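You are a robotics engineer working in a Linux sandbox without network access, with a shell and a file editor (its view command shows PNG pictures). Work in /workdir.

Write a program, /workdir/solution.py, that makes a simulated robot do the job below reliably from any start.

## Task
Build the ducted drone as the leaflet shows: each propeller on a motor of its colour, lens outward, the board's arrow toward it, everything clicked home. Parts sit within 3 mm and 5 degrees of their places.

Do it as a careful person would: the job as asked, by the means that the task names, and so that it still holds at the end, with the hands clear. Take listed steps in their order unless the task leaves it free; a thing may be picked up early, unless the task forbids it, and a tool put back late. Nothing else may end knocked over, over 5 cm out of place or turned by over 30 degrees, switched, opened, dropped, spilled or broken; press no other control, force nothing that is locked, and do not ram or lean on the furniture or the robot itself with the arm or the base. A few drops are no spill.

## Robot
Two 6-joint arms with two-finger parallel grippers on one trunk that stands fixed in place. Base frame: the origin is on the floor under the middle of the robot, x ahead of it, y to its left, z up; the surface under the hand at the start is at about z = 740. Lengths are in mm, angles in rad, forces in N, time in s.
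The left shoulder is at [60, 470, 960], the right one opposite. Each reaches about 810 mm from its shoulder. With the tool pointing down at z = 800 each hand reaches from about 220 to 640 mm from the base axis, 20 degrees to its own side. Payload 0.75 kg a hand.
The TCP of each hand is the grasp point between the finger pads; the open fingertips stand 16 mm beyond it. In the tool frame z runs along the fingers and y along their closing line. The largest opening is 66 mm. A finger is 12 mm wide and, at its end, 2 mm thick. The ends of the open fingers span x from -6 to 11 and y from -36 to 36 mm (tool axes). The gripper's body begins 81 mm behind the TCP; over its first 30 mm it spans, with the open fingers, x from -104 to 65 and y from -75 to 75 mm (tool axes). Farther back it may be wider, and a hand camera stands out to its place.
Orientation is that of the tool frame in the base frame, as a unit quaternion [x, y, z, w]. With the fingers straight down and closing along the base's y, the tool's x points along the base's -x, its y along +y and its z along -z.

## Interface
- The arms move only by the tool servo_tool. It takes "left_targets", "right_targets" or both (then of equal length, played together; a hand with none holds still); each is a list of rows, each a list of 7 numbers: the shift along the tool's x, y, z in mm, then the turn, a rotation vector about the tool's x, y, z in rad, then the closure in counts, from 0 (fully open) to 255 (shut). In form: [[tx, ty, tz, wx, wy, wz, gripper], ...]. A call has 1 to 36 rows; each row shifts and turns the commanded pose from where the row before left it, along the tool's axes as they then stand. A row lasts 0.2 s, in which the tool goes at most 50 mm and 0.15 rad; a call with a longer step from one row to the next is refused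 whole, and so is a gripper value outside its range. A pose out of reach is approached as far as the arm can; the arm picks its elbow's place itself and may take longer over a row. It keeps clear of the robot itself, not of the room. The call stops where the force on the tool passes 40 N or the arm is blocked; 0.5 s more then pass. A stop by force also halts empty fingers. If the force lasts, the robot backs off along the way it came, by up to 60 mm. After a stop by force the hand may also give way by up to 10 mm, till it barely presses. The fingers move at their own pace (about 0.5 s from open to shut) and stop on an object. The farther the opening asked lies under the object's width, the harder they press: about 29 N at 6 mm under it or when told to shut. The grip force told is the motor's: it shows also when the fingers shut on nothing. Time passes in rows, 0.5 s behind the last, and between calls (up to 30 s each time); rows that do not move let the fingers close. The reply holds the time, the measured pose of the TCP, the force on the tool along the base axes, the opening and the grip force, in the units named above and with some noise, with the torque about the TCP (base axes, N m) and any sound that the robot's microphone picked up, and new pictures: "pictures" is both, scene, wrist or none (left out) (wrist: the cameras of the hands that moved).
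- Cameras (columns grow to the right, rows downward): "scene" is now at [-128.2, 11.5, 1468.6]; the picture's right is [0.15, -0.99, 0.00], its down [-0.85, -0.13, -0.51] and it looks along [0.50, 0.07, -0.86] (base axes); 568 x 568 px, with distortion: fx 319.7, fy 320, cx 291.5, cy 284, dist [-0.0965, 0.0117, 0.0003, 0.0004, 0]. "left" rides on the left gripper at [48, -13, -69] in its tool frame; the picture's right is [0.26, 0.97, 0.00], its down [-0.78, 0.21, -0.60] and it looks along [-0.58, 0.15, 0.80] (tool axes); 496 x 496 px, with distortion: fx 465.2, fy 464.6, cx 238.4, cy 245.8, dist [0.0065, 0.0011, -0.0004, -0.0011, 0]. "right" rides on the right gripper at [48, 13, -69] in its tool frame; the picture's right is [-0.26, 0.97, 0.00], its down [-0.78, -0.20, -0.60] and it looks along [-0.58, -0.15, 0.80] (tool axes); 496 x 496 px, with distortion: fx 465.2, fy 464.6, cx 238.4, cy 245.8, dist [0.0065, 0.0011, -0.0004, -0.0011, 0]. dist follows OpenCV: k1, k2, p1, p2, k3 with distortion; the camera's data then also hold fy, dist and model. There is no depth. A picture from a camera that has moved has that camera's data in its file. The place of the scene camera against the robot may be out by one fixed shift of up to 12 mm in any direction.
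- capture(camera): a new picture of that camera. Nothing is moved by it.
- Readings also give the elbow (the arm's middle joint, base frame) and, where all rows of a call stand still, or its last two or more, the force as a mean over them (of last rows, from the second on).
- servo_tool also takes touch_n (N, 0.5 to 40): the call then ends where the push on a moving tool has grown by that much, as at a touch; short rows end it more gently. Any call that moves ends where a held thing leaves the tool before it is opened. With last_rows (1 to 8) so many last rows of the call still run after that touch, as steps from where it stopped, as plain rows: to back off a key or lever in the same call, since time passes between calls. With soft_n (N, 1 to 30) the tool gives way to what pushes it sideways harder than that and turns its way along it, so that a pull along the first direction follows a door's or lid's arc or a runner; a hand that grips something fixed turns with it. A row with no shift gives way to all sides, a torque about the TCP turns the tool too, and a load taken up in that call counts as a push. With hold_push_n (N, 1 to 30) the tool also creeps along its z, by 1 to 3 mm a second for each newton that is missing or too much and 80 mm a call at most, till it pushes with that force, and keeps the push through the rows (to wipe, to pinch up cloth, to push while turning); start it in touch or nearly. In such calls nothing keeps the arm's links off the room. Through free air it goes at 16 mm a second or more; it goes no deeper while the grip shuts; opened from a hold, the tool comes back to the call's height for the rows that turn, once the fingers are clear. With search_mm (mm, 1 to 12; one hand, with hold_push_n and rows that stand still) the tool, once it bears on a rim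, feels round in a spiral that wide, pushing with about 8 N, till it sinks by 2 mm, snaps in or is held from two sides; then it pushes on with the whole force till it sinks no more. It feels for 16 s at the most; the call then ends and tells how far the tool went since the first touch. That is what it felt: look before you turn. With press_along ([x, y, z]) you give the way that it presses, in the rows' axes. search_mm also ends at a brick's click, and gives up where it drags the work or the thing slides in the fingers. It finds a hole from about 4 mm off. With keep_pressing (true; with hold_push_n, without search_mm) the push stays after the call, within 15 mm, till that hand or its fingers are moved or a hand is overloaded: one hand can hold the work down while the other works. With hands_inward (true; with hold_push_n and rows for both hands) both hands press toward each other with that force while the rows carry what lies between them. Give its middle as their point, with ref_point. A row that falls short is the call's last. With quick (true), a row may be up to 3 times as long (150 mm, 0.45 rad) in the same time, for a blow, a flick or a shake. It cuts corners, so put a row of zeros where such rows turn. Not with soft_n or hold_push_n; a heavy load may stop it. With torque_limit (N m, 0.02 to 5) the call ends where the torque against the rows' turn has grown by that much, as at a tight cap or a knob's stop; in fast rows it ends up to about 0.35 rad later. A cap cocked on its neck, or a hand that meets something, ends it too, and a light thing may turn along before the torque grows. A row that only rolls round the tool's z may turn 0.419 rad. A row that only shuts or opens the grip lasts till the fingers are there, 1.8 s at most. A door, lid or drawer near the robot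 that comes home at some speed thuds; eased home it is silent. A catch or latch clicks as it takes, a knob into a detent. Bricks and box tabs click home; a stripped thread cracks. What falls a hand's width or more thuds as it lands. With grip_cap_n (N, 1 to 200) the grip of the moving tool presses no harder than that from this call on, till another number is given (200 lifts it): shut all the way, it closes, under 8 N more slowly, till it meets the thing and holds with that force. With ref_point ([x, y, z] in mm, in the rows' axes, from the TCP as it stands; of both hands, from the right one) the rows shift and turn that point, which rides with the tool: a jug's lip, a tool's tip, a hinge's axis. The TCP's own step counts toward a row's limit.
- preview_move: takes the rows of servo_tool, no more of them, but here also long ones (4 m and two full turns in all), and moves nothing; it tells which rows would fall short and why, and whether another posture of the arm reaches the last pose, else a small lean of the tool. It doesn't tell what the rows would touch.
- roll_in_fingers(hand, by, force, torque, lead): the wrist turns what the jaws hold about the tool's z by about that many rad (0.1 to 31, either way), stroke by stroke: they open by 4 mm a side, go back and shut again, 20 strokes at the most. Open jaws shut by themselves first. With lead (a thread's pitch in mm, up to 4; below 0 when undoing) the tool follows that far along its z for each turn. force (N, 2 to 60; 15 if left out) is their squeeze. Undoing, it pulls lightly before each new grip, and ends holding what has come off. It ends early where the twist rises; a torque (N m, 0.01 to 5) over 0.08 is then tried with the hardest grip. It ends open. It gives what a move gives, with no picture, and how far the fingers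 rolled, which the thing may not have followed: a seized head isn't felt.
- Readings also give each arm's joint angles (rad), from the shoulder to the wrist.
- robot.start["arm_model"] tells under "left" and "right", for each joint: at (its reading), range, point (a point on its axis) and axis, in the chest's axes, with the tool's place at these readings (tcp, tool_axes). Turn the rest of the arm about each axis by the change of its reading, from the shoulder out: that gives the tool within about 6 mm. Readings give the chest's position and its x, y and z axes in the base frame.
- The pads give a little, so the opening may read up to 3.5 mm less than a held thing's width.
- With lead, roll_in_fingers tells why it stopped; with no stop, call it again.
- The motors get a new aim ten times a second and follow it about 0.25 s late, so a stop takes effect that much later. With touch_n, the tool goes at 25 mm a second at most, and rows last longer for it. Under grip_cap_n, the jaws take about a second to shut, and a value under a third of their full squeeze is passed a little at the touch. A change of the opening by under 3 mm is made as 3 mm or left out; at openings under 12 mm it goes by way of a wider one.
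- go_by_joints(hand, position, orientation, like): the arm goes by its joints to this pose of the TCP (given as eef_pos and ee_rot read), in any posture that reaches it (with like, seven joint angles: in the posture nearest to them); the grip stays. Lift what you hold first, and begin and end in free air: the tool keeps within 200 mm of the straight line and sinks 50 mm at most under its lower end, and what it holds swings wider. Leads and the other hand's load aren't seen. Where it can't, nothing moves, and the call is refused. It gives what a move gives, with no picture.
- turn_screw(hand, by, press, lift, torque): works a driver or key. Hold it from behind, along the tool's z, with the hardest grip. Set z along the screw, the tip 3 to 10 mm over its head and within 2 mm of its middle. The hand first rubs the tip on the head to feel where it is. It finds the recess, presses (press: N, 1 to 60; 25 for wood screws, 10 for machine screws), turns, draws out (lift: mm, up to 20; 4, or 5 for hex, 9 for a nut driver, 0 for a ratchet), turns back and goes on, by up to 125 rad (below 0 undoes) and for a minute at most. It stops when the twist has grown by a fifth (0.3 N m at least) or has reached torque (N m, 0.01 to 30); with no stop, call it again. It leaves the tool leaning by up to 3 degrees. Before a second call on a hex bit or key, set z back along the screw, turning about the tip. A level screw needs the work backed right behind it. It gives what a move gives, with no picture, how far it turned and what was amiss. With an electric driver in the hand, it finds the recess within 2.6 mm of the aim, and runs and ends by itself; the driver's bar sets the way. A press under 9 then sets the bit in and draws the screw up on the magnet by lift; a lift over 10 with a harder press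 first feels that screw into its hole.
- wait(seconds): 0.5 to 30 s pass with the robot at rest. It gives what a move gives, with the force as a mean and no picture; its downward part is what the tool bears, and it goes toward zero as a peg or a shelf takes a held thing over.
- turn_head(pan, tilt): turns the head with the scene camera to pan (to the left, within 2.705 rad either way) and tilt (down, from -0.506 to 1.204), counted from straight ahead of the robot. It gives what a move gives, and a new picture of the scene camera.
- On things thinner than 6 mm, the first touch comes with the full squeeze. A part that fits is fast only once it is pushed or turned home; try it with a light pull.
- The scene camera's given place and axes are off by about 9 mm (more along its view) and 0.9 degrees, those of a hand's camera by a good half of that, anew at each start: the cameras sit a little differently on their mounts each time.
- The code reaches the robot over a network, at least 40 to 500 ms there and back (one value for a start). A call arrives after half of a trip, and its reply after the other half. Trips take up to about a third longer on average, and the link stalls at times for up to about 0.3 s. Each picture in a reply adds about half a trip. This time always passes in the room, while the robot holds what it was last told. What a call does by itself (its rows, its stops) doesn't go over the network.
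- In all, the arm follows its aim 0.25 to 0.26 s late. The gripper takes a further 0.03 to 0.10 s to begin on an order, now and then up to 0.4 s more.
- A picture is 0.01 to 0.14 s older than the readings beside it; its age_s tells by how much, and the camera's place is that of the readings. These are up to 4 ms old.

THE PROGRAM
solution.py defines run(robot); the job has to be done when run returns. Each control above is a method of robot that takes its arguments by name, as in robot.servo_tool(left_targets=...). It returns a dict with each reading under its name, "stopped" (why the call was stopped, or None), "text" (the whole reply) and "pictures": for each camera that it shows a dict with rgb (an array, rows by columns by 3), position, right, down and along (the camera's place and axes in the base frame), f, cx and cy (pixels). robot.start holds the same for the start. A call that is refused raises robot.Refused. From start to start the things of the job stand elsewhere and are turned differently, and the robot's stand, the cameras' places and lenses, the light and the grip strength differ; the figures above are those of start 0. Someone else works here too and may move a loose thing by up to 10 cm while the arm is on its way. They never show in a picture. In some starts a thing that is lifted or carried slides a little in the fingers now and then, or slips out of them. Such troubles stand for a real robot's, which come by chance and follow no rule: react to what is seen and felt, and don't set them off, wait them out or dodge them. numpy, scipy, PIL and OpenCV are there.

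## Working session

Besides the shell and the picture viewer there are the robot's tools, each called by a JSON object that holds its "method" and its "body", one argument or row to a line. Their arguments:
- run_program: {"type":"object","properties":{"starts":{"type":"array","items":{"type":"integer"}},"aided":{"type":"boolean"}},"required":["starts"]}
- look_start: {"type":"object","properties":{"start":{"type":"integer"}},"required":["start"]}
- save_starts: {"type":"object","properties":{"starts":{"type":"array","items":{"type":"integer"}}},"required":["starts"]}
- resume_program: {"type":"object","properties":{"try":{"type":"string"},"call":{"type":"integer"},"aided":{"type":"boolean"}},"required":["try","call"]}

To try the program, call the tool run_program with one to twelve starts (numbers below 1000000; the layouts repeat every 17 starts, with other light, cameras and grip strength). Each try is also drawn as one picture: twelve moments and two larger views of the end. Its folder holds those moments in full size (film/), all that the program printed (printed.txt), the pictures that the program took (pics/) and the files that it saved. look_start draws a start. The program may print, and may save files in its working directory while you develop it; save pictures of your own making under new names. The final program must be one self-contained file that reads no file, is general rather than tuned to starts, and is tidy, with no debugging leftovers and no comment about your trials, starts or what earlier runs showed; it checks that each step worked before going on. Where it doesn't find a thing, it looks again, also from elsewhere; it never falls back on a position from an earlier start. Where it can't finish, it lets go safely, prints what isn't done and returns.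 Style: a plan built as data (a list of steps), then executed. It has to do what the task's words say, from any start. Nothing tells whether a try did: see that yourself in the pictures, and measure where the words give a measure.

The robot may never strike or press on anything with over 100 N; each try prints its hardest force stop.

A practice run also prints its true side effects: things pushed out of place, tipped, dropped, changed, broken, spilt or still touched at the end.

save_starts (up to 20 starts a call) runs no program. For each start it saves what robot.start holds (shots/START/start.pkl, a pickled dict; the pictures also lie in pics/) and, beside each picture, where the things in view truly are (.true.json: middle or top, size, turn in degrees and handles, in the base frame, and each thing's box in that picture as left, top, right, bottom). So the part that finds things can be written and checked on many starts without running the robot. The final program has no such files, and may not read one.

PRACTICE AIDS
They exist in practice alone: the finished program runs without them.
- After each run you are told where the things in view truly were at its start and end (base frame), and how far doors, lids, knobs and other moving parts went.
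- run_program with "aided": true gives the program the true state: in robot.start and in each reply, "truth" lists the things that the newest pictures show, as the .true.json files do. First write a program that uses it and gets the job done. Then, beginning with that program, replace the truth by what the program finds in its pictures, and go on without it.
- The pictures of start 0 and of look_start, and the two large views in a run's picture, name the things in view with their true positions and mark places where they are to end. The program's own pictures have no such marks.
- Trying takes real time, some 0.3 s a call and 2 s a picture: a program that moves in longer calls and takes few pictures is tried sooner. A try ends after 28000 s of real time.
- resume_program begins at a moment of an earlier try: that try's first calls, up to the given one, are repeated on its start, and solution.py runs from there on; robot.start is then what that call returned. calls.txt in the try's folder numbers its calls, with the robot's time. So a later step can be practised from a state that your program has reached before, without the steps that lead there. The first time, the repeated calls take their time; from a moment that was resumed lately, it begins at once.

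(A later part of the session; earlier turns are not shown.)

{"method": "run_program", "body": {
  "starts": [126,122,98,79,133,134,136,137,138,139,140,141]
}}

```text
start 126: the program ran to its end; ended at 1243 s after 459 calls; force stops 0; side effects: none; picture: runs/032_start126/film.png
truly, at the start (base frame, mm): ducted drone chassis middle [537.0, 36.0, 753.0], turned 180.0 degrees; flight board middle [496.0, -164.0, 756.0], turned -95.0 degrees; duct middle [428.0, 390.0, 757.0], turned 172.0 degrees; small green propeller middle [380.0, -164.0, 758.0], turned -95.0 degrees; duct middle [548.0, 373.0, 757.0], turned -100.0 degrees; small pink propeller middle [427.0, -168.0, 758.0], turned -95.0 degrees; duct middle [445.0, 255.0, 757.0], turned -92.0 degrees; small pink propeller middle [370.0, -268.0, 758.0], turned -95.0 degrees; duct middle [563.0, 251.0, 757.0], turned -92.0 degrees; small green propeller middle [418.0, -272.0, 758.0], turned -95.0 degrees; nose camera middle [486.0, -230.0, 758.0], turned -95.0 degrees; tail antenna middle [482.0, -92.0, 748.0], turned -81.0 degrees; canopy middle [574.0, -150.0, 758.0], turned 90.0 degrees; clip-in battery middle [671.0, -134.0, 752.0], turned -15.0 degrees; small parts tray middle [487.0, -226.0, 749.0], turned -95.0 degrees; duct tray middle [505.0, 312.0, 745.0], turned -92.0 degrees
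truly, at the end (base frame, mm): ducted drone chassis middle [383.0, 12.0, 753.0], turned -179.0 degrees; duct middle [319.0, -36.0, 759.0], turned 102.0 degrees; small green propeller middle [319.0, -36.0, 764.0], turned -117.0 degrees; duct middle [318.0, 58.0, 759.0], turned 119.0 degrees; small pink propeller middle [318.0, 58.0, 764.0], turned -121.0 degrees; duct middle [447.0, -35.0, 759.0], turned 120.0 degrees; small pink propeller middle [447.0, -35.0, 764.0], turned -136.0 degrees; duct middle [446.0, 59.0, 759.0], turned 167.0 degrees; small green propeller middle [446.0, 59.0, 764.0], turned -135.0 degrees; nose camera middle [382.0, 72.0, 760.0], turned -179.0 degrees; tail antenna middle [383.0, -44.0, 775.0], turned -75.0 degrees; canopy middle [383.0, 12.0, 760.0], turned -179.0 degrees; clip-in battery middle [383.0, 12.0, 778.0], turned 0.0 degrees; duct tray middle [505.0, 312.0, 745.0], turned -91.0 degrees; small parts tray middle [485.0, -227.0, 749.0], turned -94.0 degrees
41 Setback on the way to fit the nose camera: the nose camera is not where it was
330 Setback on the way to fit duct 4: the chassis is not where it was
353 Setback on the way to fit duct 4: the chassis is not where it was
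372 Setback on the way to fit duct 4: the chassis is not where it was
The drone is built.

start 122: the program ran to its end; ended at 965 s after 412 calls; force stops 1, the hardest at 40 N; side effects: none; picture: runs/032_start122/film.png
truly, at the start (base frame, mm): ducted drone chassis middle [553.0, 49.0, 753.0], turned 21.0 degrees; flight board middle [485.0, -157.0, 756.0], turned -79.0 degrees; duct middle [436.0, 411.0, 757.0], turned -95.0 degrees; small green propeller middle [373.0, -187.0, 758.0], turned -79.0 degrees; duct middle [553.0, 400.0, 757.0], turned -95.0 degrees; small pink propeller middle [420.0, -179.0, 758.0], turned -79.0 degrees; duct middle [438.0, 286.0, 757.0], turned -100.0 degrees; small pink propeller middle [392.0, -290.0, 758.0], turned -79.0 degrees; duct middle [542.0, 282.0, 757.0], turned -95.0 degrees; small green propeller middle [439.0, -281.0, 758.0], turned -79.0 degrees; nose camera middle [527.0, -118.0, 758.0], turned 107.0 degrees; tail antenna middle [469.0, -111.0, 754.0], turned 51.0 degrees; canopy middle [566.0, -155.0, 758.0], turned -79.0 degrees; clip-in battery middle [612.0, -266.0, 757.0], turned -125.0 degrees; small parts tray middle [493.0, -218.0, 749.0], turned -79.0 degrees; duct tray middle [489.0, 347.0, 745.0], turned -95.0 degrees
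truly, at the end (base frame, mm): ducted drone chassis middle [390.0, 10.0, 753.0], turned 5.0 degrees; duct middle [331.0, -42.0, 759.0], turned -164.0 degrees; small green propeller middle [450.0, 63.0, 764.0], turned -130.0 degrees; duct middle [458.0, -31.0, 759.0], turned 13.0 degrees; small pink propeller middle [458.0, -31.0, 764.0], turned -146.0 degrees; duct middle [450.0, 63.0, 759.0], turned -119.0 degrees; small pink propeller middle [323.0, 52.0, 764.0], turned -116.0 degrees; duct middle [323.0, 52.0, 759.0], turned -118.0 degrees; small green propeller middle [331.0, -42.0, 764.0], turned -129.0 degrees; nose camera middle [396.0, -50.0, 760.0], turned 5.0 degrees; tail antenna middle [386.0, 66.0, 775.0], turned 146.0 degrees; canopy middle [391.0, 10.0, 760.0], turned 5.0 degrees; clip-in battery middle [391.0, 10.0, 778.0], turned 5.0 degrees; duct tray middle [489.0, 347.0, 745.0], turned -95.0 degrees; small parts tray middle [493.0, -218.0, 749.0], turned -79.0 degrees
246 Setback on the way to fit duct 1: the duct 1 did not click
262 Setback on the way to fit duct 1: the duct 1 did not click
The drone is built.

start 98: the program ran to its end; ended at 985 s after 419 calls; force stops 0; side effects: none; picture: runs/032_start98/film.png
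truly, at the start (base frame, mm): ducted drone chassis middle [532.0, 47.0, 753.0], turned 16.0 degrees; flight board middle [454.0, -150.0, 756.0], turned -90.0 degrees; duct middle [378.0, 394.0, 757.0], turned -87.0 degrees; small green propeller middle [338.0, -160.0, 758.0], turned -90.0 degrees; duct middle [496.0, 400.0, 757.0], turned -87.0 degrees; small pink propeller middle [386.0, -160.0, 758.0], turned -90.0 degrees; duct middle [384.0, 276.0, 757.0], turned -87.0 degrees; small pink propeller middle [338.0, -264.0, 758.0], turned -90.0 degrees; duct middle [502.0, 282.0, 757.0], turned -87.0 degrees; small green propeller middle [386.0, -264.0, 758.0], turned -90.0 degrees; nose camera middle [468.0, -219.0, 758.0], turned -110.0 degrees; tail antenna middle [293.0, -111.0, 748.0], turned 175.0 degrees; canopy middle [534.0, -164.0, 758.0], turned -90.0 degrees; clip-in battery middle [713.0, -215.0, 752.0], turned 16.0 degrees; small parts tray middle [450.0, -212.0, 749.0], turned -90.0 degrees; duct tray middle [440.0, 338.0, 745.0], turned -87.0 degrees
truly, at the end (base frame, mm): ducted drone chassis middle [342.0, 16.0, 753.0], turned 1.0 degrees; duct middle [406.0, 64.0, 759.0], turned 152.0 degrees; small green propeller middle [406.0, 64.0, 764.0], turned -119.0 degrees; duct middle [408.0, -30.0, 759.0], turned -146.0 degrees; small pink propeller middle [408.0, -30.0, 764.0], turned -135.0 degrees; duct middle [278.0, 61.0, 759.0], turned -25.0 degrees; small pink propeller middle [278.0, 61.0, 764.0], turned -167.0 degrees; duct middle [280.0, -33.0, 759.0], turned 156.0 degrees; small green propeller middle [280.0, -33.0, 764.0], turned -119.0 degrees; nose camera middle [344.0, -45.0, 760.0], turned 2.0 degrees; tail antenna middle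 [341.0, 72.0, 775.0], turned 120.0 degrees; canopy middle [343.0, 16.0, 760.0], turned 1.0 degrees; clip-in battery middle [343.0, 16.0, 778.0], turned 0.0 degrees; duct tray middle [440.0, 338.0, 745.0], turned -87.0 degrees; small parts tray middle [452.0, -211.0, 749.0], turned -90.0 degrees
47 Setback on the way to fit the nose camera: the nose camera is not where it was
The drone is built.

start 79: the program ran to its end; ended at 1000 s after 389 calls; force stops 0; side effects: none; picture: runs/032_start79/film.png
truly, at the start (base frame, mm): ducted drone chassis middle [568.0, 27.0, 753.0], turned -82.0 degrees; flight board middle [500.0, -213.0, 756.0], turned -92.0 degrees; duct middle [435.0, 375.0, 757.0], turned -96.0 degrees; small green propeller middle [384.0, -219.0, 758.0], turned -92.0 degrees; duct middle [548.0, 382.0, 757.0], turned 7.0 degrees; small pink propeller middle [432.0, -220.0, 758.0], turned -92.0 degrees; duct middle [424.0, 257.0, 757.0], turned -96.0 degrees; small pink propeller middle [381.0, -323.0, 758.0], turned -92.0 degrees; duct middle [541.0, 246.0, 757.0], turned -96.0 degrees; small green propeller middle [429.0, -324.0, 758.0], turned -92.0 degrees; nose camera middle [495.0, -300.0, 758.0], turned 125.0 degrees; tail antenna middle [429.0, -139.0, 748.0], turned -83.0 degrees; canopy middle [599.0, -211.0, 758.0], turned 91.0 degrees; clip-in battery middle [588.0, -303.0, 757.0], turned -19.0 degrees; small parts tray middle [494.0, -274.0, 749.0], turned -92.0 degrees; duct tray middle [488.0, 310.0, 745.0], turned -96.0 degrees
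truly, at the end (base frame, mm): ducted drone chassis middle [390.0, -5.0, 753.0], turned -84.0 degrees; duct middle [350.0, -74.0, 759.0], turned 169.0 degrees; small green propeller middle [336.0, 53.0, 764.0], turned -113.0 degrees; duct middle [336.0, 53.0, 759.0], turned 43.0 degrees; small pink propeller middle [350.0, -74.0, 764.0], turned -130.0 degrees; duct middle [430.0, 63.0, 759.0], turned -178.0 degrees; small pink propeller middle [430.0, 63.0, 764.0], turned -127.0 degrees; duct middle [444.0, -64.0, 759.0], turned -129.0 degrees; small green propeller middle [444.0, -64.0, 764.0], turned -127.0 degrees; nose camera middle [330.0, -12.0, 760.0], turned -84.0 degrees; tail antenna middle [446.0, 1.0, 775.0], turned -2.0 degrees; canopy middle [390.0, -5.0, 760.0], turned 96.0 degrees; clip-in battery middle [390.0, -5.0, 778.0], turned -84.0 degrees; duct tray middle [488.0, 310.0, 745.0], turned -96.0 degrees; small parts tray middle [495.0, -274.0, 749.0], turned -92.0 degrees
13 Setback on the way to slide the chassis within easy reach: the chassis is not where it was
The drone is built.

start 133: the program ran to its end; ended at 972 s after 373 calls; force stops 0; side effects: none; picture: runs/032_start133/film.png
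truly, at the start (base frame, mm): ducted drone chassis middle [481.0, -10.0, 753.0], turned -99.0 degrees; flight board middle [454.0, -200.0, 756.0], turned -90.0 degrees; duct middle [387.0, 328.0, 757.0], turned -87.0 degrees; small green propeller middle [338.0, -210.0, 758.0], turned -90.0 degrees; duct middle [505.0, 333.0, 757.0], turned -87.0 degrees; small pink propeller middle [386.0, -210.0, 758.0], turned -90.0 degrees; duct middle [372.0, 209.0, 757.0], turned -117.0 degrees; small pink propeller middle [338.0, -314.0, 758.0], turned -90.0 degrees; duct middle [510.0, 216.0, 757.0], turned -87.0 degrees; small green propeller middle [386.0, -314.0, 758.0], turned -90.0 degrees; nose camera middle [282.0, -271.0, 753.0], turned -144.0 degrees; tail antenna middle [474.0, -387.0, 748.0], turned -111.0 degrees; canopy middle [541.0, -290.0, 758.0], turned -37.0 degrees; clip-in battery middle [711.0, -300.0, 752.0], turned 111.0 degrees; small parts tray middle [450.0, -262.0, 749.0], turned -90.0 degrees; duct tray middle [448.0, 272.0, 745.0], turned -87.0 degrees
truly, at the end (base frame, mm): ducted drone chassis middle [332.0, -8.0, 753.0], turned -84.0 degrees; duct middle [386.0, -67.0, 759.0], turned 146.0 degrees; small green propeller middle [386.0, -67.0, 764.0], turned -128.0 degrees; duct middle [293.0, -77.0, 759.0], turned 154.0 degrees; small pink propeller middle [293.0, -77.0, 764.0], turned -115.0 degrees; duct middle [372.0, 60.0, 759.0], turned -56.0 degrees; small pink propeller middle [372.0, 60.0, 764.0], turned 66.0 degrees; duct middle [278.0, 50.0, 759.0], turned -62.0 degrees; small green propeller middle [278.0, 50.0, 764.0], turned -159.0 degrees; nose camera middle [272.0, -15.0, 760.0], turned -84.0 degrees; tail antenna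 middle [388.0, -2.0, 775.0], turned 103.0 degrees; canopy middle [332.0, -9.0, 760.0], turned -83.0 degrees; clip-in battery middle [332.0, -9.0, 778.0], turned 97.0 degrees; small parts tray middle [450.0, -262.0, 749.0], turned -90.0 degrees; duct tray middle [448.0, 272.0, 745.0], turned -87.0 degrees
271 Setback on the way to fit duct 2: the duct 2 did not click
The drone is built.

start 134: the program ran to its end; ended at 1153 s after 373 calls; force stops 0; side effects: none; picture: runs/032_start134/film.png
truly, at the start (base frame, mm): ducted drone chassis middle [516.0, 13.0, 753.0], turned 163.0 degrees; flight board middle [445.0, -198.0, 756.0], turned -88.0 degrees; duct middle [392.0, 411.0, 757.0], turned -94.0 degrees; small green propeller middle [330.0, -213.0, 758.0], turned -88.0 degrees; duct middle [509.0, 403.0, 757.0], turned -94.0 degrees; small pink propeller middle [378.0, -211.0, 758.0], turned -88.0 degrees; duct middle [384.0, 293.0, 757.0], turned -94.0 degrees; small pink propeller middle [334.0, -317.0, 758.0], turned -88.0 degrees; duct middle [501.0, 285.0, 757.0], turned -94.0 degrees; small green propeller middle [382.0, -315.0, 758.0], turned -88.0 degrees; nose camera middle [444.0, -264.0, 758.0], turned -88.0 degrees; tail antenna middle [454.0, -302.0, 753.0], turned 11.0 degrees; canopy middle [651.0, -228.0, 753.0], turned -167.0 degrees; clip-in battery middle [528.0, -263.0, 757.0], turned 129.0 degrees; small parts tray middle [444.0, -260.0, 749.0], turned -88.0 degrees; duct tray middle [446.0, 348.0, 745.0], turned -94.0 degrees
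truly, at the end (base frame, mm): ducted drone chassis middle [357.0, 8.0, 753.0], turned 162.0 degrees; duct middle [281.0, -18.0, 759.0], turned -67.0 degrees; small green propeller middle [281.0, -18.0, 764.0], turned -122.0 degrees; duct middle [310.0, 72.0, 759.0], turned 141.0 degrees; small pink propeller middle [310.0, 72.0, 764.0], turned -124.0 degrees; duct middle [403.0, -56.0, 759.0], turned 139.0 degrees; small pink propeller middle [403.0, -56.0, 764.0], turned -139.0 degrees; duct middle [432.0, 33.0, 759.0], turned -104.0 degrees; small green propeller middle [432.0, 33.0, 764.0], turned -136.0 degrees; nose camera middle [375.0, 66.0, 760.0], turned 162.0 degrees; tail antenna middle [339.0, -46.0, 775.0], turned -76.0 degrees; canopy middle [356.0, 8.0, 760.0], turned 162.0 degrees; clip-in battery middle [356.0, 7.0, 779.0], turned 162.0 degrees; duct tray middle [446.0, 348.0, 745.0], turned -94.0 degrees; small parts tray middle [445.0, -259.0, 749.0], turned -88.0 degrees
The drone is built.

start 136: the program ran to its end; ended at 886 s after 359 calls; force stops 0; side effects: none; picture: runs/032_start136/film.png
truly, at the start (base frame, mm): ducted drone chassis middle [485.0, 48.0, 753.0], turned -91.0 degrees; flight board middle [445.0, -141.0, 756.0], turned -90.0 degrees; duct middle [401.0, 405.0, 757.0], turned -107.0 degrees; small green propeller middle [330.0, -151.0, 758.0], turned -90.0 degrees; duct middle [514.0, 371.0, 757.0], turned -107.0 degrees; small pink propeller middle [378.0, -151.0, 758.0], turned -90.0 degrees; duct middle [367.0, 293.0, 757.0], turned -107.0 degrees; small pink propeller middle [330.0, -255.0, 758.0], turned -90.0 degrees; duct middle [480.0, 258.0, 757.0], turned -107.0 degrees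; small green propeller middle [378.0, -255.0, 758.0], turned -90.0 degrees; nose camera middle [442.0, -207.0, 758.0], turned -90.0 degrees; tail antenna middle [295.0, -133.0, 753.0], turned 77.0 degrees; canopy middle [519.0, -172.0, 758.0], turned 88.0 degrees; clip-in battery middle [552.0, -239.0, 757.0], turned -164.0 degrees; small parts tray middle [442.0, -203.0, 749.0], turned -90.0 degrees; duct tray middle [441.0, 332.0, 745.0], turned -107.0 degrees
truly, at the end (base frame, mm): ducted drone chassis middle [325.0, 26.0, 753.0], turned -91.0 degrees; duct middle [371.0, -39.0, 759.0], turned -166.0 degrees; small green propeller middle [371.0, -39.0, 764.0], turned -120.0 degrees; duct middle [277.0, -37.0, 759.0], turned -93.0 degrees; small pink propeller middle [277.0, -37.0, 764.0], turned -122.0 degrees; duct middle [373.0, 89.0, 759.0], turned -117.0 degrees; small pink propeller middle [373.0, 89.0, 764.0], turned -138.0 degrees; duct middle [279.0, 91.0, 759.0], turned -87.0 degrees; small green propeller middle [279.0, 91.0, 764.0], turned -105.0 degrees; nose camera middle [265.0, 27.0, 760.0], turned -91.0 degrees; tail antenna middle [381.0, 25.0, 775.0], turned 115.0 degrees; canopy middle [325.0, 26.0, 760.0], turned 89.0 degrees; clip-in battery middle [325.0, 26.0, 778.0], turned 89.0 degrees; duct tray middle [441.0, 332.0, 745.0], turned -107.0 degrees; small parts tray middle [440.0, -203.0, 749.0], turned -90.0 degrees
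The drone is built.

start 137: the program ran to its end; ended at 1010 s after 380 calls; force stops 0; side effects: none; picture: runs/032_start137/film.png
truly, at the start (base frame, mm): ducted drone chassis middle [432.0, 104.0, 753.0], turned -92.0 degrees; flight board middle [416.0, -102.0, 756.0], turned -98.0 degrees; duct middle [335.0, 424.0, 757.0], turned -92.0 degrees; small green propeller middle [300.0, -95.0, 758.0], turned -98.0 degrees; duct middle [445.0, 413.0, 757.0], turned 167.0 degrees; small pink propeller middle [347.0, -102.0, 758.0], turned -98.0 degrees; duct middle [335.0, 286.0, 757.0], turned 173.0 degrees; small pink propeller middle [285.0, -198.0, 758.0], turned -98.0 degrees; duct middle [448.0, 302.0, 757.0], turned -92.0 degrees; small green propeller middle [333.0, -205.0, 758.0], turned -98.0 degrees; nose camera middle [410.0, -188.0, 758.0], turned 128.0 degrees; tail antenna middle [388.0, -32.0, 748.0], turned 101.0 degrees; canopy middle [481.0, -162.0, 758.0], turned -6.0 degrees; clip-in battery middle [499.0, -243.0, 757.0], turned 88.0 degrees; duct tray middle [391.0, 363.0, 745.0], turned -92.0 degrees; small parts tray middle [403.0, -162.0, 749.0], turned -98.0 degrees
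truly, at the end (base frame, mm): ducted drone chassis middle [332.0, 89.0, 753.0], turned -61.0 degrees; duct middle [261.0, 122.0, 759.0], turned -79.0 degrees; small green propeller middle [405.0, 55.0, 764.0], turned -41.0 degrees; duct middle [323.0, 10.0, 759.0], turned -141.0 degrees; small pink propeller middle [323.0, 10.0, 764.0], turned -122.0 degrees; duct middle [343.0, 167.0, 759.0], turned 35.0 degrees; small pink propeller middle [343.0, 167.0, 764.0], turned -107.0 degrees; duct middle [405.0, 55.0, 759.0], turned 123.0 degrees; small green propeller middle [261.0, 122.0, 764.0], turned 105.0 degrees; nose camera middle [279.0, 59.0, 760.0], turned -61.0 degrees; tail antenna middle [382.0, 116.0, 775.0], turned 18.0 degrees; canopy middle [333.0, 88.0, 760.0], turned -61.0 degrees; clip-in battery middle [333.0, 88.0, 778.0], turned 119.0 degrees; duct tray middle [392.0, 362.0, 745.0], turned -92.0 degrees; small parts tray middle [403.0, -162.0, 749.0], turned -98.0 degrees
The drone is built.

start 138: the program ran to its end; ended at 1143 s after 337 calls; force stops 0; side effects: none; picture: runs/032_start138/film.png
truly, at the start (base frame, mm): ducted drone chassis middle [426.0, 54.0, 753.0], turned -81.0 degrees; flight board middle [403.0, -160.0, 756.0], turned -93.0 degrees; duct middle [338.0, 418.0, 757.0], turned -95.0 degrees; small green propeller middle [287.0, -164.0, 758.0], turned -93.0 degrees; duct middle [455.0, 408.0, 757.0], turned -95.0 degrees; small pink propeller middle [335.0, -167.0, 758.0], turned -93.0 degrees; duct middle [311.0, 300.0, 757.0], turned -118.0 degrees; small pink propeller middle [282.0, -268.0, 758.0], turned -93.0 degrees; duct middle [445.0, 291.0, 757.0], turned -95.0 degrees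; small green propeller middle [330.0, -270.0, 758.0], turned -93.0 degrees; nose camera middle [454.0, -275.0, 758.0], turned -175.0 degrees; tail antenna middle [348.0, -91.0, 748.0], turned -87.0 degrees; canopy middle [498.0, -165.0, 758.0], turned -135.0 degrees; clip-in battery middle [570.0, -286.0, 752.0], turned -55.0 degrees; small parts tray middle [396.0, -222.0, 749.0], turned -93.0 degrees; duct tray middle [392.0, 355.0, 745.0], turned -95.0 degrees
truly, at the end (base frame, mm): ducted drone chassis middle [320.0, 27.0, 753.0], turned -82.0 degrees; duct middle [375.0, -30.0, 759.0], turned 150.0 degrees; small green propeller middle [375.0, -30.0, 764.0], turned -126.0 degrees; duct middle [282.0, -43.0, 759.0], turned 63.0 degrees; small pink propeller middle [282.0, -43.0, 764.0], turned -113.0 degrees; duct middle [358.0, 96.0, 759.0], turned -109.0 degrees; small pink propeller middle [358.0, 96.0, 764.0], turned 37.0 degrees; duct middle [265.0, 84.0, 759.0], turned 1.0 degrees; small green propeller middle [265.0, 84.0, 764.0], turned -65.0 degrees; nose camera middle [260.0, 19.0, 760.0], turned -82.0 degrees; tail antenna middle [376.0, 34.0, 775.0], turned 119.0 degrees; canopy middle [320.0, 27.0, 760.0], turned -82.0 degrees; clip-in battery middle [320.0, 27.0, 778.0], turned -82.0 degrees; duct tray middle [392.0, 355.0, 745.0], turned -95.0 degrees; small parts tray middle [396.0, -221.0, 749.0], turned -93.0 degrees
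The drone is built.

start 139: the program ran to its end; ended at 1095 s after 387 calls; force stops 0; side effects: none; picture: runs/032_start139/film.png
truly, at the start (base frame, mm): ducted drone chassis middle [553.0, 49.0, 753.0], turned 21.0 degrees; flight board middle [485.0, -156.0, 756.0], turned -79.0 degrees; duct middle [436.0, 411.0, 757.0], turned -95.0 degrees; small green propeller middle [373.0, -187.0, 758.0], turned -79.0 degrees; duct middle [553.0, 400.0, 757.0], turned -95.0 degrees; small pink propeller middle [420.0, -178.0, 758.0], turned -79.0 degrees; duct middle [438.0, 286.0, 757.0], turned -100.0 degrees; small pink propeller middle [392.0, -289.0, 758.0], turned -79.0 degrees; duct middle [542.0, 283.0, 757.0], turned -95.0 degrees; small green propeller middle [439.0, -281.0, 758.0], turned -79.0 degrees; nose camera middle [527.0, -117.0, 758.0], turned 107.0 degrees; tail antenna middle [469.0, -111.0, 754.0], turned 51.0 degrees; canopy middle [566.0, -155.0, 758.0], turned -79.0 degrees; clip-in battery middle [613.0, -266.0, 757.0], turned -125.0 degrees; small parts tray middle [493.0, -218.0, 749.0], turned -79.0 degrees; duct tray middle [489.0, 347.0, 745.0], turned -95.0 degrees
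truly, at the end (base frame, mm): ducted drone chassis middle [382.0, -10.0, 753.0], turned 6.0 degrees; duct middle [451.0, -50.0, 759.0], turned 105.0 degrees; small green propeller middle [442.0, 43.0, 764.0], turned -129.0 degrees; duct middle [442.0, 43.0, 759.0], turned -131.0 degrees; small pink propeller middle [451.0, -50.0, 764.0], turned -115.0 degrees; duct middle [323.0, -63.0, 759.0], turned -109.0 degrees; small pink propeller middle [314.0, 30.0, 764.0], turned -131.0 degrees; duct middle [314.0, 30.0, 759.0], turned 111.0 degrees; small green propeller middle [323.0, -63.0, 764.0], turned -128.0 degrees; nose camera middle [389.0, -70.0, 760.0], turned 6.0 degrees; tail antenna middle [377.0, 46.0, 775.0], turned -161.0 degrees; canopy middle [383.0, -10.0, 760.0], turned 6.0 degrees; clip-in battery middle [383.0, -10.0, 778.0], turned 5.0 degrees; duct tray middle [489.0, 347.0, 745.0], turned -95.0 degrees; small parts tray middle [492.0, -218.0, 749.0], turned -79.0 degrees
The drone is built.

start 140: the program ran to its end; ended at 967 s after 359 calls; force stops 0; side effects: none; picture: runs/032_start140/film.png
truly, at the start (base frame, mm): ducted drone chassis middle [519.0, -21.0, 753.0], turned 26.0 degrees; flight board middle [441.0, -230.0, 756.0], turned -91.0 degrees; duct middle [361.0, 316.0, 757.0], turned 38.0 degrees; small green propeller middle [325.0, -238.0, 758.0], turned -91.0 degrees; duct middle [495.0, 318.0, 757.0], turned -89.0 degrees; small pink propeller middle [373.0, -239.0, 758.0], turned -91.0 degrees; duct middle [380.0, 197.0, 757.0], turned -89.0 degrees; small pink propeller middle [324.0, -342.0, 758.0], turned -91.0 degrees; duct middle [498.0, 200.0, 757.0], turned -89.0 degrees;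 small green propeller middle [372.0, -343.0, 758.0], turned -91.0 degrees; nose camera middle [478.0, -295.0, 758.0], turned -31.0 degrees; tail antenna middle [382.0, -411.0, 752.0], turned -72.0 degrees; canopy middle [641.0, -245.0, 753.0], turned -173.0 degrees; clip-in battery middle [529.0, -276.0, 757.0], turned -1.0 degrees; small parts tray middle [436.0, -291.0, 749.0], turned -91.0 degrees; duct tray middle [437.0, 257.0, 745.0], turned -89.0 degrees
truly, at the end (base frame, mm): ducted drone chassis middle [341.0, 1.0, 753.0], turned -5.0 degrees; duct middle [409.0, 43.0, 759.0], turned -70.0 degrees; small green propeller middle [409.0, 43.0, 764.0], turned -124.0 degrees; duct middle [402.0, -51.0, 759.0], turned 178.0 degrees; small pink propeller middle [281.0, 53.0, 764.0], turned -141.0 degrees; duct middle [281.0, 53.0, 759.0], turned -17.0 degrees; small pink propeller middle [402.0, -51.0, 764.0], turned -126.0 degrees; duct middle [274.0, -41.0, 759.0], turned 149.0 degrees; small green propeller middle [274.0, -41.0, 764.0], turned -124.0 degrees; nose camera middle [337.0, -60.0, 760.0], turned -4.0 degrees; tail antenna middle [346.0, 57.0, 775.0], turned 116.0 degrees; canopy middle [341.0, 1.0, 760.0], turned 175.0 degrees; clip-in battery middle [341.0, 1.0, 778.0], turned -5.0 degrees; small parts tray middle [436.0, -292.0, 749.0], turned -91.0 degrees; duct tray middle [437.0, 257.0, 745.0], turned -89.0 degrees
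The drone is built.

start 141: the program ran to its end; ended at 1081 s after 362 calls; force stops 0; side effects: none; picture: runs/032_start141/film.png
truly, at the start (base frame, mm): ducted drone chassis middle [510.0, -33.0, 753.0], turned -153.0 degrees; flight board middle [458.0, -287.0, 756.0], turned -91.0 degrees; duct middle [394.0, 311.0, 757.0], turned -95.0 degrees; small green propeller middle [342.0, -295.0, 758.0], turned -91.0 degrees; duct middle [512.0, 301.0, 757.0], turned -95.0 degrees; small pink propeller middle [390.0, -296.0, 758.0], turned -91.0 degrees; duct middle [385.0, 193.0, 757.0], turned -95.0 degrees; small pink propeller middle [341.0, -399.0, 758.0], turned -91.0 degrees; duct middle [503.0, 184.0, 757.0], turned -95.0 degrees; small green propeller middle [389.0, -400.0, 758.0], turned -91.0 degrees; nose camera middle [476.0, -346.0, 758.0], turned -79.0 degrees; tail antenna middle [278.0, -259.0, 748.0], turned -174.0 degrees; canopy middle [538.0, -303.0, 758.0], turned -91.0 degrees; clip-in battery middle [562.0, -366.0, 757.0], turned 139.0 degrees; small parts tray middle [453.0, -349.0, 749.0], turned -91.0 degrees; duct tray middle [449.0, 247.0, 745.0], turned -95.0 degrees
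truly, at the end (base frame, mm): ducted drone chassis middle [364.0, 4.0, 753.0], turned 178.0 degrees; duct middle [298.0, -41.0, 759.0], turned -127.0 degrees; small green propeller middle [298.0, -41.0, 764.0], turned -122.0 degrees; duct middle [301.0, 53.0, 759.0], turned -65.0 degrees; small pink propeller middle [301.0, 53.0, 764.0], turned -123.0 degrees; duct middle [426.0, -46.0, 759.0], turned 160.0 degrees; small pink propeller middle [426.0, -46.0, 764.0], turned -138.0 degrees; duct middle [429.0, 48.0, 759.0], turned -104.0 degrees; small green propeller middle [429.0, 48.0, 764.0], turned -122.0 degrees; nose camera middle [366.0, 64.0, 760.0], turned 178.0 degrees; tail antenna middle [361.0, -52.0, 775.0], turned -92.0 degrees; canopy middle [363.0, 4.0, 760.0], turned -2.0 degrees; clip-in battery middle [363.0, 4.0, 778.0], turned 178.0 degrees; small parts tray middle [452.0, -350.0, 749.0], turned -91.0 degrees; duct tray middle [449.0, 247.0, 745.0], turned -95.0 degrees
The drone is built.
```

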